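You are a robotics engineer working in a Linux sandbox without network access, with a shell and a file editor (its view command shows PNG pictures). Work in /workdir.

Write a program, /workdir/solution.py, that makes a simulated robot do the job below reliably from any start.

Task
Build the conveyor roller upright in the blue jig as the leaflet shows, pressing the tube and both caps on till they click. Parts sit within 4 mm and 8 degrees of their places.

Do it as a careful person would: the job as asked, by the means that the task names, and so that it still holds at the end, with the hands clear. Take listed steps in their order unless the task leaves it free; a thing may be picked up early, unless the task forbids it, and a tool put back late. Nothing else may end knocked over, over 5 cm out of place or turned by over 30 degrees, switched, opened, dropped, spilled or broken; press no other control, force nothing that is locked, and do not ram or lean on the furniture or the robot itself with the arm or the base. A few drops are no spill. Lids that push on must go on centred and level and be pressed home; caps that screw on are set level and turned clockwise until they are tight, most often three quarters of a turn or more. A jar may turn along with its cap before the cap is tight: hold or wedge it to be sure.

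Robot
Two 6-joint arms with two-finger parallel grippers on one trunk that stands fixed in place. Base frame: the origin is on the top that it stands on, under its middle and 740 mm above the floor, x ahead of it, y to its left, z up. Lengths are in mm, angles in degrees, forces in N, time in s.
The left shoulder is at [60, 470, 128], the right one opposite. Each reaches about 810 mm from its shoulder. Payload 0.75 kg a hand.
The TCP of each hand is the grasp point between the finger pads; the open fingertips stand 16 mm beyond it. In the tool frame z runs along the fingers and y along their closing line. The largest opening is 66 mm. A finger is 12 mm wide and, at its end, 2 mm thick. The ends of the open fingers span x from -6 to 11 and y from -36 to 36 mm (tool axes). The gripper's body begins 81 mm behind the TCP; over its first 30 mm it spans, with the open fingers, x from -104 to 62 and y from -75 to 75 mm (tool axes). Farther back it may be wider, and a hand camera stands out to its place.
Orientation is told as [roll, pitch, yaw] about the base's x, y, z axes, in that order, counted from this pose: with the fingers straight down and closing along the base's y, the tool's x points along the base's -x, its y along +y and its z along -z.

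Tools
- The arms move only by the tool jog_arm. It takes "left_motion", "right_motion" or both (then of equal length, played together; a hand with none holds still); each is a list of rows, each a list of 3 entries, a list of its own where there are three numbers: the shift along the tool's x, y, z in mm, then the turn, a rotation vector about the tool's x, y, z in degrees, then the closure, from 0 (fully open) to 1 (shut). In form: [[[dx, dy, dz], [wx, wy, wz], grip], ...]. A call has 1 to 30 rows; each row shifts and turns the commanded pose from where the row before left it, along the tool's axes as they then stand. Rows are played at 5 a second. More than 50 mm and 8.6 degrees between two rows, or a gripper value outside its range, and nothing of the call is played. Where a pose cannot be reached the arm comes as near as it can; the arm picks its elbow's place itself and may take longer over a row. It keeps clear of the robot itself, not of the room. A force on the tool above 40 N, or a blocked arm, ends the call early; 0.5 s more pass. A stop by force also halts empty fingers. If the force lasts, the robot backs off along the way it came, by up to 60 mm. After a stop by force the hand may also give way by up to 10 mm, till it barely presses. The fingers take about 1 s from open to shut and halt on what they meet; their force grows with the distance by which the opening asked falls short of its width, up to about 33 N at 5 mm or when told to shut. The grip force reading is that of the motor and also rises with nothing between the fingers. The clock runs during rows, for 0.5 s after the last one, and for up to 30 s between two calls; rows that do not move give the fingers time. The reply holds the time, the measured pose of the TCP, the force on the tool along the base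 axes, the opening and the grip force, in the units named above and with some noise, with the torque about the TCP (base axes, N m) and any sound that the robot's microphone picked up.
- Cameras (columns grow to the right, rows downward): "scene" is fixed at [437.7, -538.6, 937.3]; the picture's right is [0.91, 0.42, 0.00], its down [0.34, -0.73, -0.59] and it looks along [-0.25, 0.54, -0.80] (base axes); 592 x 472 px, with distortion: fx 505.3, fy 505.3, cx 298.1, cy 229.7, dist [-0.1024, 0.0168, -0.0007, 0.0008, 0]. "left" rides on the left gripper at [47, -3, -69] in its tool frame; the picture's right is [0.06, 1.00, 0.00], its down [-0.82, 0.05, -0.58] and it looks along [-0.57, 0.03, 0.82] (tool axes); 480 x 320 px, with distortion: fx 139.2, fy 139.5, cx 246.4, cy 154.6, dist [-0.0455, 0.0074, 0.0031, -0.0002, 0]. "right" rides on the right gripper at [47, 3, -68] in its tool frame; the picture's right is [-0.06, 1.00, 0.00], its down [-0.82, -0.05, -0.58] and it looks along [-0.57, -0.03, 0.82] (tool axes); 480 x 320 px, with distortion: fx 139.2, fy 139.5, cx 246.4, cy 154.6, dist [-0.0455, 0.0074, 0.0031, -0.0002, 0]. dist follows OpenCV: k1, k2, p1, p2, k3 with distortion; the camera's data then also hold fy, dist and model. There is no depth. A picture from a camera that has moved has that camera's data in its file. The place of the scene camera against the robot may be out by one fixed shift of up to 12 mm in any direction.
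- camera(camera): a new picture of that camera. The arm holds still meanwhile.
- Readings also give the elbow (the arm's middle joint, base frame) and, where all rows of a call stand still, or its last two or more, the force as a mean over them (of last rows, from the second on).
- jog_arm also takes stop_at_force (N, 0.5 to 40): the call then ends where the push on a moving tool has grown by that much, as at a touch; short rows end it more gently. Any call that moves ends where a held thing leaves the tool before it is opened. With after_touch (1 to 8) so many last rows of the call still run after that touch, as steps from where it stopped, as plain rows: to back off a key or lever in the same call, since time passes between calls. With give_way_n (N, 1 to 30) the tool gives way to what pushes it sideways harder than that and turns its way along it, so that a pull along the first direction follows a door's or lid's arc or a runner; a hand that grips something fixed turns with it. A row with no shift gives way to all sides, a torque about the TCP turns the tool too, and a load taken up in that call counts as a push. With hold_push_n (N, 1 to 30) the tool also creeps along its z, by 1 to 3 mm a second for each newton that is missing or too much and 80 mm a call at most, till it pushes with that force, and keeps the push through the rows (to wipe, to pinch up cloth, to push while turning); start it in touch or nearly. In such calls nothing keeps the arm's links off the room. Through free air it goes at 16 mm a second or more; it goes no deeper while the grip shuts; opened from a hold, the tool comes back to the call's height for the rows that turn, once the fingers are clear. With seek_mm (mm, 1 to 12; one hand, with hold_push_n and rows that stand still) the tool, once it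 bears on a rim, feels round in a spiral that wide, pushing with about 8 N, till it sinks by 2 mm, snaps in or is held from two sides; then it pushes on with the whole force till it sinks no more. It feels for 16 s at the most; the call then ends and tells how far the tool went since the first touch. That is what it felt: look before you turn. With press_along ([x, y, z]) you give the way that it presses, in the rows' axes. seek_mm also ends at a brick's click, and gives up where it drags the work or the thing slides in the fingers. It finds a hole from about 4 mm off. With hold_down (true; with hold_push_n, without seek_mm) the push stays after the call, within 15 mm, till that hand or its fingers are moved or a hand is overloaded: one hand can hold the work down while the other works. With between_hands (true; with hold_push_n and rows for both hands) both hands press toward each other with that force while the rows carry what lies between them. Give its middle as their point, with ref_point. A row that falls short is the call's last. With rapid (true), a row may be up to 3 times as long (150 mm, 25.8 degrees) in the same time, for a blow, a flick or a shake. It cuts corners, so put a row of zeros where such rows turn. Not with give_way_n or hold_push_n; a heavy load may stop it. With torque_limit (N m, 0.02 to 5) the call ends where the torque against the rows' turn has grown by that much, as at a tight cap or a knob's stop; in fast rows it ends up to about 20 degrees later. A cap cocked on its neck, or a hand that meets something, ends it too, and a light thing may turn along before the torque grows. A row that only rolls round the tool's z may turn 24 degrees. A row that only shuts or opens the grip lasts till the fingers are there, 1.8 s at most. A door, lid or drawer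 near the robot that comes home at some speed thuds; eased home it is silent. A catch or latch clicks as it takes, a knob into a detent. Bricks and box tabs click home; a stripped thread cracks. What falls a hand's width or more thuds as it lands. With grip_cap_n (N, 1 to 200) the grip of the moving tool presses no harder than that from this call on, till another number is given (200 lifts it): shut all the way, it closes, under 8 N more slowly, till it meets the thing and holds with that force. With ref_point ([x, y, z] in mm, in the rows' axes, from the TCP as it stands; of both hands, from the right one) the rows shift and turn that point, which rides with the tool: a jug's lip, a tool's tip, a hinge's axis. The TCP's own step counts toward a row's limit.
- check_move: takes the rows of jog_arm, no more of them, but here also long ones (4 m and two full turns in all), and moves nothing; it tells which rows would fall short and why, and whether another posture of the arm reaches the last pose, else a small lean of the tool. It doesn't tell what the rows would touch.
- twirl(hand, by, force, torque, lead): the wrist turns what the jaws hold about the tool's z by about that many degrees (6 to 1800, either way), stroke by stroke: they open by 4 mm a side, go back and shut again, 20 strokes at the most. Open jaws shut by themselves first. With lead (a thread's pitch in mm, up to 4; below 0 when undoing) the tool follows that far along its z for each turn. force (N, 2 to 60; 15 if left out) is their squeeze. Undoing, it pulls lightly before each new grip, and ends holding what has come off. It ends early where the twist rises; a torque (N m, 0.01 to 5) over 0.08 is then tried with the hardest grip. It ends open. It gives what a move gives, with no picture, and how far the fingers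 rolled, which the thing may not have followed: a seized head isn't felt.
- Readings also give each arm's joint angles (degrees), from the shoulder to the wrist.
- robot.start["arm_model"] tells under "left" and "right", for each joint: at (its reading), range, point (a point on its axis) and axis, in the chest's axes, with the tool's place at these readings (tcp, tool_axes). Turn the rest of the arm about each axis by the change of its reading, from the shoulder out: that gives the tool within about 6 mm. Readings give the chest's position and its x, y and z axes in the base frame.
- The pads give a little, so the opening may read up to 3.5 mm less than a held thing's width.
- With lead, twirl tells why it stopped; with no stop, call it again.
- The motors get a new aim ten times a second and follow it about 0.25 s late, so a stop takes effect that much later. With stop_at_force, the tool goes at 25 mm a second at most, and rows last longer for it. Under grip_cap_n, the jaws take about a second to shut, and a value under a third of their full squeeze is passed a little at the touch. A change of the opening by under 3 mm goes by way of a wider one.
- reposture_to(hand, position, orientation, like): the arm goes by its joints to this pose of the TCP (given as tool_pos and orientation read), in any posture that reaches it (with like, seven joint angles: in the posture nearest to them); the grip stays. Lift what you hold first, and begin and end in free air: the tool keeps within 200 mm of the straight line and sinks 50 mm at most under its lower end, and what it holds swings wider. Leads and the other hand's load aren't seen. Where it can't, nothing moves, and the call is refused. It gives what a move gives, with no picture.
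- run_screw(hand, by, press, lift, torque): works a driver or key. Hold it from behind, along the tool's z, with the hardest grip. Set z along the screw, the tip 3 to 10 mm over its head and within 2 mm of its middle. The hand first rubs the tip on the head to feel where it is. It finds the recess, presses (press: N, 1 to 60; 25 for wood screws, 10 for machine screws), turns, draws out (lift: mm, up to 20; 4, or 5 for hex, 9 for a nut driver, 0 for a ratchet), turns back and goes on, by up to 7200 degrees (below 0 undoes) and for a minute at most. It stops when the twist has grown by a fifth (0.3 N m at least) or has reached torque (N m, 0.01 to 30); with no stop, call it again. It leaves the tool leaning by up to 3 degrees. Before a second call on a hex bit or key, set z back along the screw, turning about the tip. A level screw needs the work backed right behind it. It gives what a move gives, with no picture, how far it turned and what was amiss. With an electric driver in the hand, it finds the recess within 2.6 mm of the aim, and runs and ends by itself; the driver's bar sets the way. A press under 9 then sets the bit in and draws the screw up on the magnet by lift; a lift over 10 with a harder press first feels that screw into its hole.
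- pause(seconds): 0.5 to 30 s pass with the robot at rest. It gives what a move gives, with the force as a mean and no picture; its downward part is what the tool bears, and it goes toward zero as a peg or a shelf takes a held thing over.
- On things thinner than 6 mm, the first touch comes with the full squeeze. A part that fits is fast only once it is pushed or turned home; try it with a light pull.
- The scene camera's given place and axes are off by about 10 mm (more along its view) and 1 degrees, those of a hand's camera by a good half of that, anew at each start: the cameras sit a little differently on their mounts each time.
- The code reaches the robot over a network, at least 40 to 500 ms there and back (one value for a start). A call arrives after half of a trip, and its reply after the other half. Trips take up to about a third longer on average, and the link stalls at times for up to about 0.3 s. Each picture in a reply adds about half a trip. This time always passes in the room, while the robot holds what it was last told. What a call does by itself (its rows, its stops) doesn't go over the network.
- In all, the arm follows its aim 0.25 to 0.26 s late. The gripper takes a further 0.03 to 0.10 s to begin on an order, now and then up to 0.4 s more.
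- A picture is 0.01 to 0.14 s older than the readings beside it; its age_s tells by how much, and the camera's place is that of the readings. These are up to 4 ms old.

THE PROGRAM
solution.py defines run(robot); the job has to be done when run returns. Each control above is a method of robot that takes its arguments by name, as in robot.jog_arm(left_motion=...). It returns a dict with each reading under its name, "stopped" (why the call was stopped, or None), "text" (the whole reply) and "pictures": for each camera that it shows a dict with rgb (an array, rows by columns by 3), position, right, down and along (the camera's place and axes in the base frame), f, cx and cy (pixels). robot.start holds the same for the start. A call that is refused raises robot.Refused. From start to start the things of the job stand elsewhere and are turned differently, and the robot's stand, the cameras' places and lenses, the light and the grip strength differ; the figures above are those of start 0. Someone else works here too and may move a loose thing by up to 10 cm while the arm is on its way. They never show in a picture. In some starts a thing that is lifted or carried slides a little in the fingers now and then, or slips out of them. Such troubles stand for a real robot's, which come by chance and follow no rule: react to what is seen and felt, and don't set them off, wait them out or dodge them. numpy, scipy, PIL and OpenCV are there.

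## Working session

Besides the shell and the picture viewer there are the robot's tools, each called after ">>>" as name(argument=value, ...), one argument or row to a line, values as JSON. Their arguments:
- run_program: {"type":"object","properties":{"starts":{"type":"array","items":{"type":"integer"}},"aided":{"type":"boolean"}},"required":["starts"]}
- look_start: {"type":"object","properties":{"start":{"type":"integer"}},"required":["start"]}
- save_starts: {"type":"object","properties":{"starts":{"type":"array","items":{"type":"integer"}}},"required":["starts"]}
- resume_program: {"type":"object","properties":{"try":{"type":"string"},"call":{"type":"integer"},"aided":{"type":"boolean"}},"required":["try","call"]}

Start 0 reads:
time: 0.0
left_tool_pos: [397.0, 469.9, 305.9]
left_orientation: [0.1, 0.6, 0.2]
left_contact_force: [0.1, -0.1, -0.1]
left_wrist_torque: [0.02, -0.04, 0.0]
left_gripper_width: 66.1
left_grip_force: 0.1
left_joint angles: [0.1, -2.0, 0.0, 77.4, -0.1, 105.2, 0.2]
left_elbow: [109.1, 470.2, 430.1]
right_tool_pos: [301.6, -460.8, 310.4]
right_orientation: [-0.1, 0.3, -0.1]
right_contact_force: [0.6, -0.3, 0.2]
right_wrist_torque: [0.03, 0.03, 0.03]
right_gripper_width: 66.1
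right_grip_force: 0.2
right_joint angles: [2.2, -20.0, 0.0, 94.5, -0.1, 105.8, 2.3]
right_elbow: [13.9, -472.0, 429.9]
chest position: [-0.0, -0.0, 128.0]
chest axes: [[1.0, 0.0, 0.0], [0.0, 1.0, 0.0], [0.0, 0.0, 1.0]]
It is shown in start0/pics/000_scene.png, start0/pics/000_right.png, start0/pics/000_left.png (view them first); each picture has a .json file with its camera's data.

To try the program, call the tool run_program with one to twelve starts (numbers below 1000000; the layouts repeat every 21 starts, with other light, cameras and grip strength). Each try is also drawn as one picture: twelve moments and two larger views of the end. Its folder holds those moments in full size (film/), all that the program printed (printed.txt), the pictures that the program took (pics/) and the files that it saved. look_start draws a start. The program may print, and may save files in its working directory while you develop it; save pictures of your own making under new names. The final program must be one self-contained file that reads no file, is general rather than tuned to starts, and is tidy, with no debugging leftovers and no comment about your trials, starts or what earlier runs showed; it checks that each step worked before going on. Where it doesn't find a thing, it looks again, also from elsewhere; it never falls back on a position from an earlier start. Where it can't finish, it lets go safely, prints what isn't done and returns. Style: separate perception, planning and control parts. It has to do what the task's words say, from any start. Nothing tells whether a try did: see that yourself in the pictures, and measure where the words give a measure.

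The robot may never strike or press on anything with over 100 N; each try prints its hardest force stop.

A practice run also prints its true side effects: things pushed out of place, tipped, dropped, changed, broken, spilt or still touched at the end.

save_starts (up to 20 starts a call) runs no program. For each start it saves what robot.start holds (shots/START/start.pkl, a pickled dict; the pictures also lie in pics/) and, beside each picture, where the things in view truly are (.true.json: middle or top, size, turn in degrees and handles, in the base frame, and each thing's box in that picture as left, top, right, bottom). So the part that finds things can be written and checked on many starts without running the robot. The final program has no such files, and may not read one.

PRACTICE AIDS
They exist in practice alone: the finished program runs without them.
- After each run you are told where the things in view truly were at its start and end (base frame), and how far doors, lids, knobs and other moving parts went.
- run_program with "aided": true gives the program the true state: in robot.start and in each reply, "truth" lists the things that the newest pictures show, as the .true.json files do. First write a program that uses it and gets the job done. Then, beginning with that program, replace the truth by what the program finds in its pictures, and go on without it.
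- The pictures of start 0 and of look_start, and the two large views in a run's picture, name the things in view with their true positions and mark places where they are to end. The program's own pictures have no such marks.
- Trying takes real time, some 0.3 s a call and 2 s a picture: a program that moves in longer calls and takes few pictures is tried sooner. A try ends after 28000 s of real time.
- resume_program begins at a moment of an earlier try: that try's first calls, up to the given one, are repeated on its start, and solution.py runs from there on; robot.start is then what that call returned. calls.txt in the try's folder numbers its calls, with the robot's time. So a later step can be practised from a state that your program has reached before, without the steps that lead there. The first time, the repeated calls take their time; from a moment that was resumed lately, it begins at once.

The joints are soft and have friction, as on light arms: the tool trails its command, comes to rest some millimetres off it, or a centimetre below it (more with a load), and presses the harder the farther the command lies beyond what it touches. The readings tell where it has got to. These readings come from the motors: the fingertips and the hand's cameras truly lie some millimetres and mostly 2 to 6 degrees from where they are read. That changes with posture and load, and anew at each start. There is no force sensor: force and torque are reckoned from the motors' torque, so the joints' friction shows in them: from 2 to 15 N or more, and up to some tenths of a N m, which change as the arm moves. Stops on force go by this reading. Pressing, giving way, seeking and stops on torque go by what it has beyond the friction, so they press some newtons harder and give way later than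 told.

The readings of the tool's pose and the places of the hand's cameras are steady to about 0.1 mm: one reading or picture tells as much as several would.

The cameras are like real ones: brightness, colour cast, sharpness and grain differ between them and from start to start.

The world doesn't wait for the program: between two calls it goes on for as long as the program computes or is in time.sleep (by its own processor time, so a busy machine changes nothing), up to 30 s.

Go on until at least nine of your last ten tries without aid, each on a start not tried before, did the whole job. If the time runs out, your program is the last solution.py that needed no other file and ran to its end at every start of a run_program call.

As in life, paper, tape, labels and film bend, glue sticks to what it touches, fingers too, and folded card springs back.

```bash
cd /workdir; ls -laR . | head -50; cat start0/pics/*.json; nproc; free -g; python3 -V; pip list 2>/dev/null
```

```text
.:
total 16
drwxr-xr-x  4 agent agent 4096 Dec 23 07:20 .
drwxr-xr-x 22 root  root  4096 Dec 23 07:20 ..
drwxr-xr-x  2 agent agent 4096 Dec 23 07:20 pics
drwxr-xr-x  3 agent agent 4096 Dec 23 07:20 start0

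./pics:
total 8
drwxr-xr-x 2 agent agent 4096 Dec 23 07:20 .
drwxr-xr-x 4 agent agent 4096 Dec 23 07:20 ..

./start0:
total 12
drwxr-xr-x 3 agent agent 4096 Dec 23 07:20 .
drwxr-xr-x 4 agent agent 4096 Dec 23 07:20 ..
drwxr-xr-x 2 agent agent 4096 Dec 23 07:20 pics

./start0/pics:
total 804
drwxr-xr-x 2 agent agent   4096 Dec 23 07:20 .
drwxr-xr-x 3 agent agent   4096 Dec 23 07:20 ..
-rw-r--r-- 1 agent agent    271 Jan  1  1970 000_left.json
-rw-r--r-- 1 agent agent 169791 Jan  1  1970 000_left.png
-rw-r--r-- 1 agent agent    277 Jan  1  1970 000_right.json
-rw-r--r-- 1 agent agent 203643 Jan  1  1970 000_right.png
-rw-r--r-- 1 agent agent    274 Jan  1  1970 000_scene.json
-rw-r--r-- 1 agent agent 424000 Jan  1  1970 000_scene.png
{"position": [350.8, 466.3, 375.3], "right": [-0.063, 0.998, 0.002], "down": [0.8227, 0.0508, 0.5661], "along": [0.5649, 0.0373, -0.8243], "f": 139.2, "cx": 246.4, "cy": 154.6, "fy": 139.5, "dist": [-0.0455, 0.0074, 0.0031, -0.0002, 0], "model": "radial", "age_s": 0.038}{"position": [255.4, -457.6, 378.8], "right": [0.0623, 0.9981, -0.0019], "down": [0.8198, -0.0501, 0.5705], "along": [0.5693, -0.0371, -0.8213], "f": 139.2, "cx": 246.4, "cy": 154.6, "fy": 139.5, "dist": [-0.0455, 0.0074, 0.0031, -0.0002, 0], "model": "radial", "age_s": 0.056}{"position": [437.7, -538.6, 937.3], "right": [0.9065, 0.4221, 0.0], "down": [0.3396, -0.7292, -0.5941], "along": [-0.2508, 0.5386, -0.8044], "f": 505.3, "cx": 298.1, "cy": 229.7, "fy": 505.3, "dist": [-0.1024, 0.0168, -0.0007, 0.0008, 0], "model": "radial", "age_s": 0.032}2
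               total        used        free      shared  buff/cache   available
Mem:               3           0           3           0           0           3
Swap:              0           0           0
Python 3.13.15
```

View /workdir/start0/pics/000_scene.png

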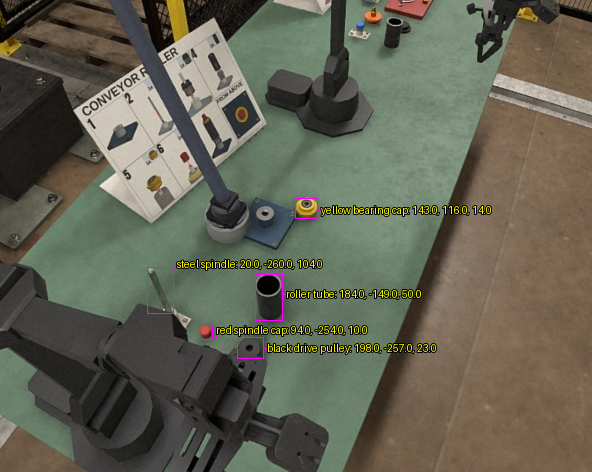

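View /workdir/start0/pics/000_right.png

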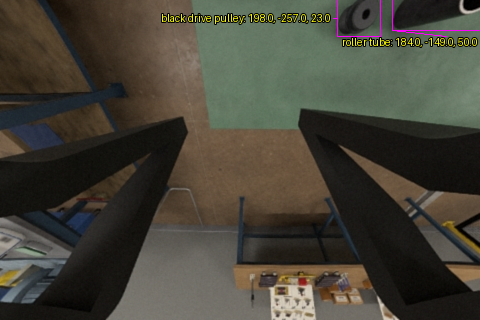

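View /workdir/start0/pics/000_left.png

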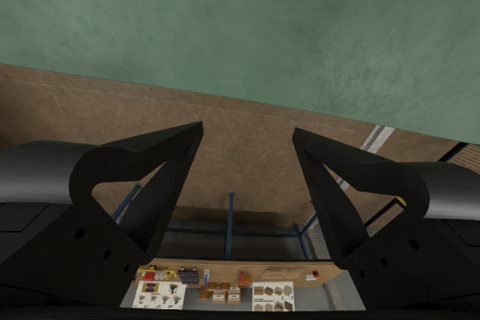

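>>> save_starts(
  starts=[0,1,2,3,4,5,6,7,8,9,10,11,12,13,14,15,16,17,18,19],
)

```text
shots/0: start.pkl, pics/000_scene.true.json, pics/000_right.true.json, pics/000_left.true.json
shots/1: start.pkl, pics/000_scene.true.json, pics/000_right.true.json, pics/000_left.true.json
shots/2: start.pkl, pics/000_scene.true.json, pics/000_right.true.json, pics/000_left.true.json
shots/3: start.pkl, pics/000_scene.true.json, pics/000_right.true.json, pics/000_left.true.json
shots/4: start.pkl, pics/000_scene.true.json, pics/000_right.true.json, pics/000_left.true.json
shots/5: start.pkl, pics/000_scene.true.json, pics/000_right.true.json, pics/000_left.true.json
shots/6: start.pkl, pics/000_scene.true.json, pics/000_right.true.json, pics/000_left.true.json
shots/7: start.pkl, pics/000_scene.true.json, pics/000_right.true.json, pics/000_left.true.json
shots/8: start.pkl, pics/000_scene.true.json, pics/000_right.true.json, pics/000_left.true.json
shots/9: start.pkl, pics/000_scene.true.json, pics/000_right.true.json, pics/000_left.true.json
shots/10: start.pkl, pics/000_scene.true.json, pics/000_right.true.json, pics/000_left.true.json
shots/11: start.pkl, pics/000_scene.true.json, pics/000_right.true.json, pics/000_left.true.json
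shots/12: start.pkl, pics/000_scene.true.json, pics/000_right.true.json, pics/000_left.true.json
shots/13: start.pkl, pics/000_scene.true.json, pics/000_right.true.json, pics/000_left.true.json
shots/14: start.pkl, pics/000_scene.true.json, pics/000_right.true.json, pics/000_left.true.json
shots/15: start.pkl, pics/000_scene.true.json, pics/000_right.true.json, pics/000_left.true.json
shots/16: start.pkl, pics/000_scene.true.json, pics/000_right.true.json, pics/000_left.true.json
shots/17: start.pkl, pics/000_scene.true.json, pics/000_right.true.json, pics/000_left.true.json
shots/18: start.pkl, pics/000_scene.true.json, pics/000_right.true.json, pics/000_left.true.json
shots/19: start.pkl, pics/000_scene.true.json, pics/000_right.true.json, pics/000_left.true.json
```

```bash
cd /workdir; python3 -c "
from PIL import Image
im=Image.open('start0/pics/000_scene.png'); im.crop((60,10,330,260)).resize((1350,1250),Image.LANCZOS).save('pics/leaf0.png')
"; python3 -c "
import numpy, scipy, cv2, PIL; print(numpy.__version__, scipy.__version__, cv2.__version__, PIL.__version__)"; python3 -c "import matplotlib" ; python3 -c "import torch"; python3 -c "import sklearn"; which gcc g++ cc
```

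```text
2.3.5 1.16.1 4.12.0 12.3.0Traceback (most recent call last):
  File "<string>", line 1, in <module>
    import matplotlib
ModuleNotFoundError: No module named 'matplotlib'
Traceback (most recent call last):
  File "<string>", line 1, in <module>
    import torch
ModuleNotFoundError: No module named 'torch'
Traceback (most recent call last):
  File "<string>", line 1, in <module>
    import sklearn
ModuleNotFoundError: No module named 'sklearn'
which: no gcc in (/usr/local/sbin:/usr/local/bin:/usr/sbin:/usr/bin:/sbin:/bin)
which: no g++ in (/usr/local/sbin:/usr/local/bin:/usr/sbin:/usr/bin:/sbin:/bin)
which: no cc in (/usr/local/sbin:/usr/local/bin:/usr/sbin:/usr/bin:/sbin:/bin)
```

View /workdir/pics/leaf0.png

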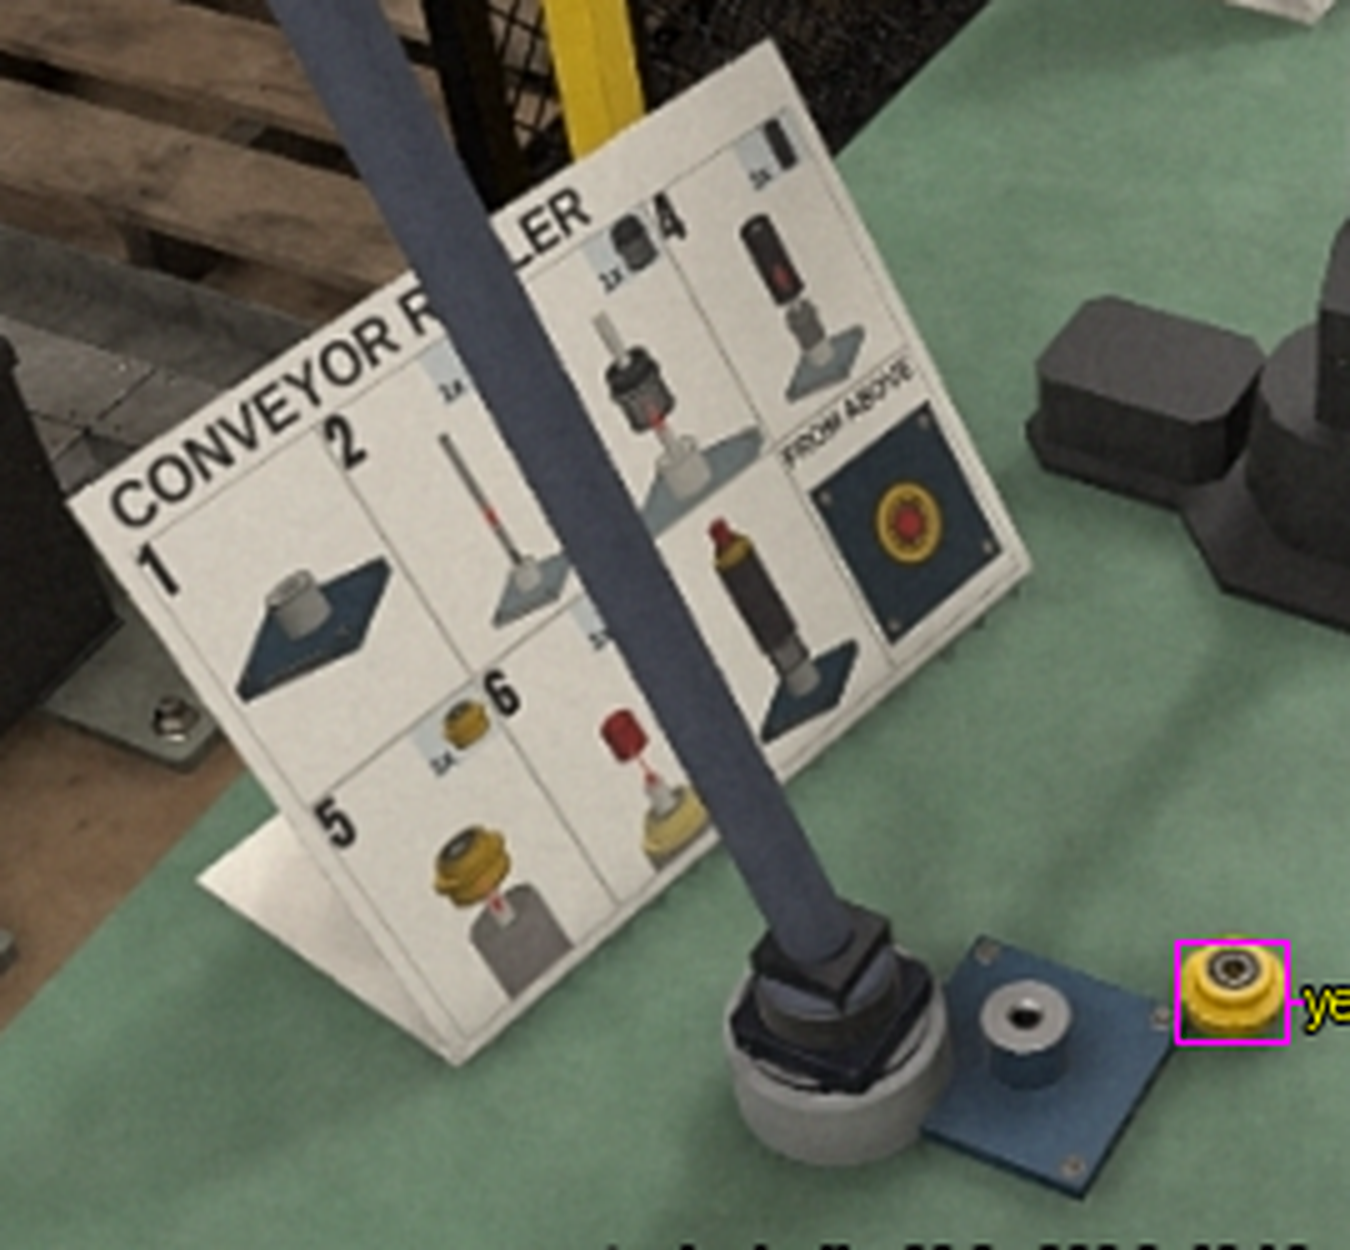

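```bash
cd /workdir; ls -R shots/0; cat shots/0/pics/000_scene.true.json; echo; cat shots/0/pics/000_right.true.json; echo; python3 -c "
import pickle
d=pickle.load(open('shots/0/start.pkl','rb'))
for k,v in d.items():
    if k=='pictures':
        for c,p in v.items(): print(c,{a:(b if a!='rgb' else b.shape) for a,b in p.items()})
    else: print(k,repr(v))
"
```

```text
shots/0:
pics
start.pkl

shots/0/pics:
000_left.json
000_left.png
000_left.true.json
000_right.json
000_right.png
000_right.true.json
000_scene.json
000_scene.png
000_scene.true.json
{"time_s": 0.0, "things": [{"name": "steel spindle", "centre": [20.0, -260.0, 104.0], "size": [12.0, 12.0, 195.0], "yaw": 90.0, "tilt": 0, "foot_top_z": [6.0, 201.0], "box": [147, 267, 173, 313]}, {"name": "black drive pulley", "centre": [198.0, -257.0, 23.0], "size": [50.0, 50.0, 46.0], "yaw": 83.0, "tilt": 0, "foot_top_z": [0.0, 46.0], "box": [237, 337, 263, 358]}, {"name": "roller tube", "centre": [184.0, -149.0, 50.0], "size": [50.0, 50.0, 100.0], "yaw": 144.0, "tilt": 0, "foot_top_z": [0.0, 100.0], "box": [255, 274, 282, 320]}, {"name": "yellow bearing cap", "centre": [143.0, 116.0, 14.0], "size": [50.0, 50.0, 28.0], "yaw": 69.0, "tilt": 0, "foot_top_z": [0.0, 28.0], "box": [295, 198, 317, 218]}, {"name": "red spindle cap", "centre": [94.0, -254.0, 10.0], "size": [21.0, 21.0, 20.0], "yaw": 130.0, "tilt": 0, "foot_top_z": [0.0, 20.0], "box": [199, 325, 212, 339]}]}
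{"time_s": 0.0, "things": [{"name": "steel spindle", "centre": [20.0, -260.0, 104.0], "size": [12.0, 12.0, 195.0], "yaw": 90.0, "tilt": 0, "foot_top_z": [6.0, 201.0]}, {"name": "black drive pulley", "centre": [198.0, -257.0, 23.0], "size": [50.0, 50.0, 46.0], "yaw": 83.0, "tilt": 0, "foot_top_z": [0.0, 46.0], "box": [337, -5, 380, 36]}, {"name": "roller tube", "centre": [184.0, -149.0, 50.0], "size": [50.0, 50.0, 100.0], "yaw": 144.0, "tilt": 0, "foot_top_z": [0.0, 100.0], "box": [392, -13, 500, 30]}, {"name": "yellow bearing cap", "centre": [143.0, 116.0, 14.0], "size": [50.0, 50.0, 28.0], "yaw": 69.0, "tilt": 0, "foot_top_z": [0.0, 28.0]}, {"name": "red spindle cap", "centre": [94.0, -254.0, 10.0], "size": [21.0, 21.0, 20.0], "yaw": 130.0, "tilt": 0, "foot_top_z": [0.0, 20.0]}]}
stopped None
text 'time: 0.0\nleft_tool_pos: [397.0, 469.9, 305.9]\nleft_orientation: [0.1, 0.6, 0.2]\nleft_contact_force: [0.1, -0.1, -0.1]\nleft_wrist_torque: [0.02, -0.04, 0.0]\nleft_gripper_width: 66.1\nleft_grip_force: 0.1\nleft_joint angles: [0.1, -2.0, 0.0, 77.4, -0.1, 105.2, 0.2]\nleft_elbow: [109.1, 470.2, 430.1]\nright_tool_pos: [301.6, -460.8, 310.4]\nright_orientation: [-0.1, 0.3, -0.1]\nright_contact_force: [0.6, -0.3, 0.2]\nright_wrist_torque: [0.03, 0.03, 0.03]\nright_gripper_width: 66.1\nright_grip_force: 0.2\nright_joint angles: [2.2, -20.0, 0.0, 94.5, -0.1, 105.8, 2.3]\nright_elbow: [13.9, -472.0, 429.9]\nchest position: [-0.0, -0.0, 128.0]\nchest axes: [[1.0, 0.0, 0.0], [0.0, 1.0, 0.0], [0.0, 0.0, 1.0]]'
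time 0.0
left_tool_pos [397.0, 469.9, 305.9]
left_orientation [0.1, 0.6, 0.2]
left_contact_force [0.1, -0.1, -0.1]
left_wrist_torque [0.02, -0.04, 0.0]
left_gripper_width 66.1
left_grip_force 0.1
left_joint angles [0.1, -2.0, 0.0, 77.4, -0.1, 105.2, 0.2]
left_elbow [109.1, 470.2, 430.1]
right_tool_pos [301.6, -460.8, 310.4]
right_orientation [-0.1, 0.3, -0.1]
right_contact_force [0.6, -0.3, 0.2]
right_wrist_torque [0.03, 0.03, 0.03]
right_gripper_width 66.1
right_grip_force 0.2
right_joint angles [2.2, -20.0, 0.0, 94.5, -0.1, 105.8, 2.3]
right_elbow [13.9, -472.0, 429.9]
chest position [-0.0, -0.0, 128.0]
chest axes [[1.0, 0.0, 0.0], [0.0, 1.0, 0.0], [0.0, 0.0, 1.0]]
scene {'position': array([ 437.7, -538.6,  937.3]), 'right': array([0.9065, 0.4221, 0.    ]), 'down': array([ 0.3396, -0.7292, -0.5941]), 'along': array([-0.2508,  0.5386, -0.8044]), 'f': 505.3, 'cx': 298.1, 'cy': 229.7, 'fy': 505.3, 'dist': array([-0.1024,  0.0168, -0.0007,  0.0008,  0.    ]), 'model': 'radial', 'age_s': 0.032, 'rgb': (472, 592, 3)}
right {'position': array([ 255.4, -457.6,  378.8]), 'right': array([ 0.0623,  0.9981, -0.0019]), 'down': array([ 0.8198, -0.0501,  0.5705]), 'along': array([ 0.5693, -0.0371, -0.8213]), 'f': 139.2, 'cx': 246.4, 'cy': 154.6, 'fy': 139.5, 'dist': array([-0.0455,  0.0074,  0.0031, -0.0002,  0.    ]), 'model': 'radial', 'age_s': 0.056, 'rgb': (320, 480, 3)}
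left {'position': array([350.8, 466.3, 375.3]), 'right': array([-0.063,  0.998,  0.002]), 'down': array([0.8227, 0.0508, 0.5661]), 'along': array([ 0.5649,  0.0373, -0.8243]), 'f': 139.2, 'cx': 246.4, 'cy': 154.6, 'fy': 139.5, 'dist': array([-0.0455,  0.0074,  0.0031, -0.0002,  0.    ]), 'model': 'radial', 'age_s': 0.038, 'rgb': (320, 480, 3)}
arm_model {'left': {'at': [0.08, -2.04, 0.0, 77.44, -0.09, 105.23, 0.17], 'range': [[-175.0, 175.0], [-104.0, 70.0], [0.0, 0.0], [2.0, 178.0], [-175.0, 175.0], [-105.0, 126.0], [-175.0, 175.0]], 'point': [[60.0, 470.0, -48.0], [60.0, 470.0, 0.0], [60.0, 470.0, 0.0], [108.9, 469.9, 302.0], [302.4, 469.6, 352.4], [399.2, 469.5, 377.6], [398.0, 469.7, 272.8]], 'axis': [[0.0, 0.0, -1.0], [0.0014, 1.0, 0.0], [0.0, 0.0, 0.0], [0.0014, 1.0, 0.0], [-0.9677, 0.0014, -0.252], [0.001, 1.0, 0.0016], [0.0111, -0.0016, 0.9999]], 'slides': [False, False, False, False, False, False, False], 'tcp': [397.0, 469.8, 177.8], 'tool_axes': [[-0.9999, -0.0028, 0.0103], [-0.0028, 1.0, 0.0016], [-0.0103, 0.0016, -0.9999]]}, 'right': {'at': [2.18, -19.95, 0.0, 94.53, -0.06, 105.76, 2.27], 'range': [[-175.0, 175.0], [-104.0, 70.0], [0.0, 0.0], [2.0, 178.0], [-175.0, 175.0], [-105.0, 126.0], [-175.0, 175.0]], 'point': [[60.0, -470.0, -48.0], [60.0, -470.0, 0.0], [60.0, -470.0, 0.0], [13.6, -471.8, 302.3], [206.3, -464.4, 355.5], [302.6, -460.7, 382.1], [302.0, -460.9, 277.4]], 'axis': [[0.0, 0.0, 1.0], [-0.0381, 0.9993, 0.0], [0.0, 0.0, 0.0], [-0.0381, 0.9993, 0.0], [0.9633, 0.0367, 0.2659], [-0.0378, 0.9993, -0.0009], [-0.0058, -0.0012, -1.0]], 'slides': [False, False, False, False, False, False, False], 'tcp': [301.5, -461.0, 182.4], 'tool_axes': [[-1.0, 0.0025, 0.005], [0.0025, 1.0, -0.0012], [-0.005, -0.0012, -1.0]]}}
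```

>>> save_starts(
  starts=[20,21,22,23,24,25,26,27,28,29,30,31,32,33,34,35,36,37,38,39],
)

```text
shots/20: start.pkl, pics/000_scene.true.json, pics/000_right.true.json, pics/000_left.true.json
shots/21: start.pkl, pics/000_scene.true.json, pics/000_right.true.json, pics/000_left.true.json
shots/22: start.pkl, pics/000_scene.true.json, pics/000_right.true.json, pics/000_left.true.json
shots/23: start.pkl, pics/000_scene.true.json, pics/000_right.true.json, pics/000_left.true.json
shots/24: start.pkl, pics/000_scene.true.json, pics/000_right.true.json, pics/000_left.true.json
shots/25: start.pkl, pics/000_scene.true.json, pics/000_right.true.json, pics/000_left.true.json
shots/26: start.pkl, pics/000_scene.true.json, pics/000_right.true.json, pics/000_left.true.json
shots/27: start.pkl, pics/000_scene.true.json, pics/000_right.true.json, pics/000_left.true.json
shots/28: start.pkl, pics/000_scene.true.json, pics/000_right.true.json, pics/000_left.true.json
shots/29: start.pkl, pics/000_scene.true.json, pics/000_right.true.json, pics/000_left.true.json
shots/30: start.pkl, pics/000_scene.true.json, pics/000_right.true.json, pics/000_left.true.json
shots/31: start.pkl, pics/000_scene.true.json, pics/000_right.true.json, pics/000_left.true.json
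shots/32: start.pkl, pics/000_scene.true.json, pics/000_right.true.json, pics/000_left.true.json
shots/33: start.pkl, pics/000_scene.true.json, pics/000_right.true.json, pics/000_left.true.json
shots/34: start.pkl, pics/000_scene.true.json, pics/000_right.true.json, pics/000_left.true.json
shots/35: start.pkl, pics/000_scene.true.json, pics/000_right.true.json, pics/000_left.true.json
shots/36: start.pkl, pics/000_scene.true.json, pics/000_right.true.json, pics/000_left.true.json
shots/37: start.pkl, pics/000_scene.true.json, pics/000_right.true.json, pics/000_left.true.json
shots/38: start.pkl, pics/000_scene.true.json, pics/000_right.true.json, pics/000_left.true.json
shots/39: start.pkl, pics/000_scene.true.json, pics/000_right.true.json, pics/000_left.true.json
```

```bash
cd /workdir; python3 -c "
from PIL import Image, ImageDraw
import json
for k,rng in enumerate([range(0,6),range(6,12),range(12,18),range(18,24)]):
    W=Image.new('RGB',(592*3,472*2))
    for j,i in enumerate(rng):
        im=Image.open(f'shots/{i}/pics/000_scene.png').convert('RGB'); ImageDraw.Draw(im).text((5,5),str(i),fill=(255,255,0))
        W.paste(im,((j%3)*592,(j//3)*472))
    W.save(f'pics/m{k}.png')
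import pickle
for i in range(40):
    t=json.load(open(f'shots/{i}/pics/000_scene.true.json'))
    d=pickle.load(open(f'shots/{i}/start.pkl','rb'))
    print(i,' | '.join(f\"{x['name'].split()[0][:3]} {x['centre']} {x['size'][0]:.0f}x{x['size'][2]:.0f} t{x['tilt']}\" for x in t['things']))
    print('    ',d['pictures']['scene']['position'],d['left_tool_pos'],d['right_tool_pos'],d['chest position'], d['arm_model']['left']['point'][1])
"
```

```text
0 ste [20.0, -260.0, 104.0] 12x195 t0 | bla [198.0, -257.0, 23.0] 50x46 t0 | rol [184.0, -149.0, 50.0] 50x100 t0 | yel [143.0, 116.0, 14.0] 50x28 t0 | red [94.0, -254.0, 10.0] 21x20 t0
     [ 437.7 -538.6  937.3] [397.0, 469.9, 305.9] [301.6, -460.8, 310.4] [-0.0, -0.0, 128.0] [60.0, 470.0, 0.0]
1 ste [488.0, 375.0, 104.0] 12x195 t0 | bla [244.0, 333.0, 23.0] 50x46 t0 | rol [89.0, 80.0, 50.0] 50x100 t0 | yel [182.0, -23.0, 14.0] 50x28 t0 | red [404.0, 279.0, 10.0] 21x20 t0
     [258.7 965.9 670.9] [236.6, 345.5, 351.2] [396.1, -469.7, 204.6] [-0.2, 0.0, 127.9] [60.0, 470.0, 0.0]
2 ste [488.0, 375.0, 104.0] 12x195 t0 | bla [185.0, 75.0, 23.0] 50x46 t0 | rol [150.0, -49.0, 50.0] 50x100 t0 | yel [69.0, 237.0, 14.0] 50x28 t0 | red [137.0, 185.0, 10.0] 21x20 t0 | lea [441.0, 64.0, 133.0] 420x265 t0
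     [-422.8  265.5  911. ] [355.1, 380.1, 270.6] [395.4, -469.7, 204.9] [-0.1, -0.1, 128.0] [60.0, 470.0, 0.0]
3 ste [304.0, -276.0, 104.0] 12x195 t0 | bla [155.0, -160.0, 23.0] 50x46 t0 | rol [37.0, -134.0, 50.0] 50x100 t0 | yel [232.0, 77.0, 14.0] 50x28 t0 | red [402.0, -149.0, 10.0] 21x20 t0
     [1121.2  -19.7  633.1] [395.4, 469.9, 204.7] [313.1, -393.9, 330.5] [0.0, -0.0, 128.0] [60.0, 470.0, 0.0]
4 ste [488.0, 375.0, 104.0] 12x195 t0 | bla [404.0, 356.0, 23.0] 50x46 t0 | rol [317.0, 281.0, 50.0] 50x100 t0 | yel [150.0, -88.0, 14.0] 50x28 t0 | red [164.0, 116.0, 10.0] 21x20 t0
     [-610.5   74.2 1100.8] [373.2, 421.2, 309.7] [395.9, -469.8, 204.3] [0.2, -0.1, 128.0] [60.0, 470.0, 0.0]
5 ste [488.0, 375.0, 104.0] 12x195 t0 | bla [561.0, 285.0, 23.0] 50x46 t0 | rol [142.0, 50.0, 50.0] 50x100 t0 | yel [34.0, -152.0, 14.0] 50x28 t0 | red [210.0, 329.0, 10.0] 21x20 t0
     [380.  935.5 499.3] [287.1, 365.3, 341.1] [396.2, -470.0, 204.9] [-0.2, 0.0, 128.2] [60.0, 470.0, 0.0]
6 ste [488.0, 375.0, 104.0] 12x195 t0 | bla [250.0, 319.0, 23.0] 50x46 t0 | rol [106.0, 121.0, 50.0] 50x100 t0 | yel [50.0, -103.0, 14.0] 50x28 t0 | red [367.0, 216.0, 10.0] 21x20 t0
     [642.9 949.4 507.4] [308.9, 460.5, 359.6] [395.5, -469.9, 204.8] [-0.0, 0.1, 128.1] [60.0, 470.0, 0.0]
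7 ste [488.0, 445.0, 104.0] 12x195 t0 | bla [431.0, 349.0, 23.0] 50x46 t0 | rol [51.0, 106.0, 50.0] 50x100 t0 | yel [67.0, -59.0, 14.0] 50x28 t0 | red [354.0, 220.0, 10.0] 21x20 t0
     [-371.6   32.9  903.7] [328.0, 458.7, 316.6] [395.6, -470.9, 204.9] [-0.0, -0.2, 127.8] [60.0, 470.0, 0.0]
8 ste [70.0, -310.0, 104.0] 12x195 t0 | bla [159.0, -162.0, 23.0] 50x46 t0 | rol [247.0, 108.0, 50.0] 50x100 t0 | yel [43.0, 154.0, 14.0] 50x28 t0 | red [120.0, -248.0, 10.0] 21x20 t0
     [ 641.3 -606.8  723. ] [397.1, 469.4, 307.4] [290.0, -435.8, 311.7] [0.1, -0.0, 128.1] [60.0, 470.0, 0.0]
9 ste [488.0, 375.0, 104.0] 12x195 t0 | bla [374.0, 260.0, 23.0] 50x46 t0 | rol [163.0, 81.0, 50.0] 50x100 t0 | yel [24.0, 151.0, 14.0] 50x28 t0 | red [526.0, 150.0, 10.0] 21x20 t0 | lea [320.0, -63.0, 133.0] 420x265 t0
     [ 527.2 1272.9  838. ] [365.8, 422.3, 317.0] [395.4, -470.0, 204.7] [0.0, 0.3, 127.9] [60.0, 470.0, 0.0]
10 ste [20.0, -260.0, 104.0] 12x195 t0 | bla [198.0, -160.0, 23.0] 50x46 t0 | rol [198.0, 203.0, 50.0] 50x100 t0 | yel [218.0, 284.0, 14.0] 50x28 t0 | red [100.0, -139.0, 10.0] 21x20 t0
     [290.6 -82.5 992.1] [323.3, 145.3, 238.5] [304.3, -181.1, 239.4] [-0.0, 0.0, 128.1] [60.0, 470.0, 0.0]
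11 ste [70.0, -310.0, 104.0] 12x195 t0 | bla [80.0, -209.0, 23.0] 50x46 t0 | rol [233.0, 184.0, 50.0] 50x100 t0 | yel [45.0, 299.0, 14.0] 50x28 t0 | red [116.0, 128.0, 10.0] 21x20 t0
     [ 887.7 1120.  1041.5] [295.5, 195.0, 266.6] [346.3, -74.1, 237.8] [-0.1, -0.1, 128.0] [60.0, 470.0, 0.0]
12 ste [488.0, 445.0, 104.0] 12x195 t0 | bla [495.0, 346.0, 23.0] 50x46 t0 | rol [170.0, -54.0, 50.0] 50x100 t0 | yel [104.0, 212.0, 14.0] 50x28 t0 | red [295.0, 171.0, 10.0] 21x20 t0
     [-1005.6    82.3  1362.7] [341.5, 481.6, 340.8] [395.4, -469.4, 204.7] [-0.1, -0.1, 127.8] [60.0, 470.0, 0.0]
13 ste [70.0, -260.0, 104.0] 12x195 t0 | bla [119.0, -182.0, 23.0] 50x46 t0 | rol [325.0, 128.0, 50.0] 50x100 t0 | yel [231.0, 207.0, 14.0] 50x28 t0 | red [221.0, -167.0, 10.0] 21x20 t0
     [  728.5 -1091.5  1251.9] [344.3, 85.7, 238.0] [350.0, -302.0, 269.3] [0.1, 0.1, 127.9] [60.0, 470.0, 0.0]
14 ste [20.0, -260.0, 104.0] 12x195 t0 | bla [190.0, -151.0, 23.0] 50x46 t0 | rol [161.0, 117.0, 50.0] 50x100 t0 | yel [28.0, 226.0, 14.0] 50x28 t0 | red [64.0, -60.0, 10.0] 21x20 t0
     [521.  829.1 855.6] [346.6, 73.7, 237.3] [294.1, -198.1, 305.5] [-0.1, -0.1, 128.0] [60.0, 470.0, 0.0]
15 ste [488.0, 375.0, 104.0] 12x195 t0 | bla [334.0, 315.0, 23.0] 50x46 t0 | rol [148.0, -25.0, 50.0] 50x100 t0 | yel [92.0, 244.0, 14.0] 50x28 t0 | red [128.0, 73.0, 10.0] 21x20 t0 | lea [459.0, 92.0, 133.0] 420x265 t0
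     [-1153.5  -343.1  1100.9] [307.3, 379.8, 284.2] [396.6, -469.5, 205.1] [0.1, -0.0, 128.1] [60.0, 470.0, 0.0]
16 ste [488.0, 375.0, 104.0] 12x195 t0 | bla [341.0, 407.0, 23.0] 50x46 t0 | rol [108.0, 95.0, 50.0] 50x100 t0 | yel [76.0, -169.0, 14.0] 50x28 t0 | red [519.0, 280.0, 10.0] 21x20 t0 | lea [359.0, 13.0, 133.0] 420x265 t0
     [ 191.  1536.8 1017.2] [300.1, 355.5, 306.9] [396.0, -469.3, 204.9] [0.1, 0.1, 128.0] [60.0, 470.0, 0.0]
17 ste [70.0, -260.0, 104.0] 12x195 t0 | bla [212.0, -319.0, 23.0] 50x46 t0 | rol [122.0, 155.0, 50.0] 50x100 t0 | yel [315.0, 224.0, 14.0] 50x28 t0 | red [272.0, -115.0, 10.0] 21x20 t0
     [ 825.4 -786.6 1476. ] [352.4, 42.6, 237.0] [347.2, -234.7, 240.5] [0.0, 0.1, 128.0] [60.0, 470.0, 0.0]
18 ste [488.0, 375.0, 104.0] 12x195 t0 | bla [372.0, 173.0, 23.0] 50x46 t0 | rol [154.0, -65.0, 50.0] 50x100 t0 | yel [86.0, 127.0, 14.0] 50x28 t0 | red [139.0, 74.0, 10.0] 21x20 t0
     [279.5 796.4 861.8] [252.2, 334.1, 363.6] [395.5, -470.0, 204.9] [-0.2, -0.0, 128.1] [60.0, 470.0, 0.0]
19 ste [488.0, 375.0, 104.0] 12x195 t0 | bla [110.0, 287.0, 23.0] 50x46 t0 | rol [164.0, 59.0, 50.0] 50x100 t0 | yel [204.0, -142.0, 14.0] 50x28 t0 | red [311.0, 281.0, 10.0] 21x20 t0
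     [-558.    25.1  765.5] [368.9, 459.5, 322.4] [395.8, -469.6, 204.8] [0.2, -0.2, 128.0] [60.0, 470.0, 0.0]
20 ste [488.0, 375.0, 104.0] 12x195 t0 | bla [179.0, 107.0, 23.0] 50x46 t0 | rol [88.0, 68.0, 50.0] 50x100 t0 | yel [274.0, 4.0, 14.0] 50x28 t0 | red [549.0, 277.0, 10.0] 21x20 t0
     [-752.8   37.4 1521.5] [277.9, 432.1, 316.8] [395.5, -470.3, 204.4] [-0.0, -0.0, 127.9] [60.0, 470.0, 0.0]
21 ste [20.0, -260.0, 104.0] 12x195 t0 | bla [198.0, -257.0, 23.0] 50x46 t0 | rol [184.0, -149.0, 50.0] 50x100 t0 | yel [143.0, 116.0, 14.0] 50x28 t0 | red [94.0, -254.0, 10.0] 21x20 t0
     [745.5 503.7 756.5] [397.0, 469.7, 300.8] [361.8, -444.4, 305.8] [0.0, 0.1, 128.0] [60.0, 470.0, 0.0]
22 ste [488.0, 375.0, 104.0] 12x195 t0 | bla [244.0, 333.0, 23.0] 50x46 t0 | rol [89.0, 80.0, 50.0] 50x100 t0 | yel [182.0, -23.0, 14.0] 50x28 t0 | red [404.0, 279.0, 10.0] 21x20 t0
     [-542.8  -17.4 1233.9] [304.5, 443.9, 300.1] [395.5, -469.8, 204.4] [-0.0, -0.1, 128.0] [60.0, 470.0, 0.0]
23 ste [488.0, 375.0, 104.0] 12x195 t0 | bla [185.0, 75.0, 23.0] 50x46 t0 | rol [150.0, -49.0, 50.0] 50x100 t0 | yel [69.0, 237.0, 14.0] 50x28 t0 | red [137.0, 185.0, 10.0] 21x20 t0
     [-429.5  304.6  894.7] [331.1, 484.2, 320.7] [396.1, -469.4, 205.0] [0.1, -0.0, 128.1] [60.0, 470.0, 0.0]
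24 ste [304.0, -276.0, 104.0] 12x195 t0 | bla [155.0, -160.0, 23.0] 50x46 t0 | rol [37.0, -134.0, 50.0] 50x100 t0 | yel [232.0, 77.0, 14.0] 50x28 t0 | red [402.0, -149.0, 10.0] 21x20 t0
     [ 818.7 -156.2  837.4] [300.3, 469.9, 315.5] [267.3, -321.9, 319.9] [0.1, -0.0, 127.9] [60.0, 470.0, 0.0]
25 ste [488.0, 375.0, 104.0] 12x195 t0 | bla [404.0, 356.0, 23.0] 50x46 t0 | rol [317.0, 281.0, 50.0] 50x100 t0 | yel [150.0, -88.0, 14.0] 50x28 t0 | red [164.0, 116.0, 10.0] 21x20 t0
     [ 579.  1244.8 1406.3] [310.1, 348.4, 329.4] [395.8, -469.6, 204.2] [0.1, -0.1, 128.1] [60.0, 470.0, 0.0]
26 ste [488.0, 375.0, 104.0] 12x195 t0 | bla [561.0, 285.0, 23.0] 50x46 t0 | rol [142.0, 50.0, 50.0] 50x100 t0 | yel [34.0, -152.0, 14.0] 50x28 t0 | red [210.0, 329.0, 10.0] 21x20 t0 | lea [322.0, -19.0, 133.0] 420x265 t0
     [-486.2  -31.   679.2] [289.4, 386.5, 271.6] [395.7, -470.2, 204.5] [-0.2, -0.1, 128.1] [60.0, 470.0, 0.0]
27 ste [488.0, 375.0, 104.0] 12x195 t0 | bla [250.0, 319.0, 23.0] 50x46 t0 | rol [106.0, 121.0, 50.0] 50x100 t0 | yel [50.0, -103.0, 14.0] 50x28 t0 | red [367.0, 216.0, 10.0] 21x20 t0 | lea [485.0, 46.0, 133.0] 420x265 t0
     [-809.    53.2  929.6] [279.9, 393.1, 284.0] [395.6, -469.9, 204.6] [0.0, -0.1, 128.0] [60.0, 470.0, 0.0]
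28 ste [488.0, 445.0, 104.0] 12x195 t0 | bla [431.0, 349.0, 23.0] 50x46 t0 | rol [51.0, 106.0, 50.0] 50x100 t0 | yel [67.0, -59.0, 14.0] 50x28 t0 | red [354.0, 220.0, 10.0] 21x20 t0
     [ 279.9 1090.2  339.4] [388.7, 447.9, 293.5] [395.2, -470.7, 204.7] [-0.0, 0.0, 127.7] [60.0, 470.0, 0.0]
29 ste [70.0, -310.0, 104.0] 12x195 t0 | bla [159.0, -162.0, 23.0] 50x46 t0 | rol [247.0, 108.0, 50.0] 50x100 t0 | yel [43.0, 154.0, 14.0] 50x28 t0 | red [120.0, -248.0, 10.0] 21x20 t0
     [408.2 594.3 882. ] [300.2, 469.5, 319.1] [351.3, -436.3, 322.1] [-0.0, -0.1, 128.1] [60.0, 470.0, 0.0]
30 ste [488.0, 375.0, 104.0] 12x195 t0 | bla [374.0, 260.0, 23.0] 50x46 t0 | rol [163.0, 81.0, 50.0] 50x100 t0 | yel [24.0, 151.0, 14.0] 50x28 t0 | red [526.0, 150.0, 10.0] 21x20 t0 | lea [320.0, -63.0, 133.0] 420x265 t0
     [262.4 910.2 792.9] [257.1, 330.4, 361.9] [395.3, -470.2, 204.6] [-0.1, -0.2, 127.9] [60.0, 470.0, 0.0]
31 ste [20.0, -260.0, 104.0] 12x195 t0 | bla [198.0, -160.0, 23.0] 50x46 t0 | rol [198.0, 203.0, 50.0] 50x100 t0 | yel [218.0, 284.0, 14.0] 50x28 t0 | red [100.0, -139.0, 10.0] 21x20 t0
     [1078.5 1026.2  970.4] [318.1, 156.5, 238.9] [321.7, -149.3, 238.6] [-0.0, 0.0, 127.8] [60.0, 470.0, 0.0]
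32 ste [70.0, -310.0, 104.0] 12x195 t0 | bla [80.0, -209.0, 23.0] 50x46 t0 | rol [233.0, 184.0, 50.0] 50x100 t0 | yel [45.0, 299.0, 14.0] 50x28 t0 | red [116.0, 128.0, 10.0] 21x20 t0
     [1008.3  921.7 1161.9] [311.2, 170.0, 270.2] [331.7, -124.1, 238.2] [-0.0, 0.1, 128.0] [60.0, 470.0, 0.0]
33 ste [488.0, 445.0, 104.0] 12x195 t0 | bla [495.0, 346.0, 23.0] 50x46 t0 | rol [170.0, -54.0, 50.0] 50x100 t0 | yel [104.0, 212.0, 14.0] 50x28 t0 | red [295.0, 171.0, 10.0] 21x20 t0 | lea [514.0, 132.0, 133.0] 420x265 t0
     [ 496.2 1249.6  933.7] [319.3, 481.8, 279.8] [395.4, -469.4, 204.8] [0.1, 0.1, 128.1] [60.0, 470.0, 0.0]
34 ste [70.0, -260.0, 104.0] 12x195 t0 | bla [119.0, -182.0, 23.0] 50x46 t0 | rol [325.0, 128.0, 50.0] 50x100 t0 | yel [231.0, 207.0, 14.0] 50x28 t0 | red [221.0, -167.0, 10.0] 21x20 t0
     [964.2 649.4 815. ] [345.5, 80.1, 237.9] [303.9, -182.6, 239.3] [0.1, -0.1, 128.2] [60.0, 470.0, 0.0]
35 ste [20.0, -260.0, 104.0] 12x195 t0 | bla [190.0, -151.0, 23.0] 50x46 t0 | rol [161.0, 117.0, 50.0] 50x100 t0 | yel [28.0, 226.0, 14.0] 50x28 t0 | red [64.0, -60.0, 10.0] 21x20 t0
     [ 364.3 -465.6  787.7] [339.8, 100.7, 238.0] [344.1, -238.6, 239.2] [-0.0, -0.1, 127.9] [60.0, 470.0, 0.0]
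36 ste [488.0, 375.0, 104.0] 12x195 t0 | bla [334.0, 315.0, 23.0] 50x46 t0 | rol [148.0, -25.0, 50.0] 50x100 t0 | yel [92.0, 244.0, 14.0] 50x28 t0 | red [128.0, 73.0, 10.0] 21x20 t0 | lea [459.0, 92.0, 133.0] 420x265 t0
     [ 446.7 1184.2 1018. ] [283.6, 308.2, 329.9] [396.4, -469.7, 205.2] [0.0, 0.1, 127.9] [60.0, 470.0, 0.0]
37 ste [488.0, 375.0, 104.0] 12x195 t0 | bla [341.0, 407.0, 23.0] 50x46 t0 | rol [108.0, 95.0, 50.0] 50x100 t0 | yel [76.0, -169.0, 14.0] 50x28 t0 | red [519.0, 280.0, 10.0] 21x20 t0 | lea [359.0, 13.0, 133.0] 420x265 t0
     [-1930.9  -972.7  1584.6] [291.3, 383.7, 336.8] [395.6, -469.6, 204.6] [0.1, 0.0, 127.9] [60.0, 470.0, 0.0]
38 ste [70.0, -260.0, 104.0] 12x195 t0 | bla [212.0, -319.0, 23.0] 50x46 t0 | rol [122.0, 155.0, 50.0] 50x100 t0 | yel [315.0, 224.0, 14.0] 50x28 t0 | red [272.0, -115.0, 10.0] 21x20 t0
     [1092.   721.7 1289.7] [350.8, 51.7, 237.3] [344.1, -239.2, 240.2] [-0.1, -0.0, 128.0] [60.0, 470.0, 0.0]
39 ste [488.0, 375.0, 104.0] 12x195 t0 | bla [372.0, 173.0, 23.0] 50x46 t0 | rol [154.0, -65.0, 50.0] 50x100 t0 | yel [86.0, 127.0, 14.0] 50x28 t0 | red [139.0, 74.0, 10.0] 21x20 t0 | lea [512.0, 49.0, 133.0] 420x265 t0
     [ 269.4 1210.   893.3] [343.2, 365.0, 276.2] [396.0, -470.0, 205.3] [-0.1, 0.1, 127.9] [60.0, 470.0, 0.0]
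```

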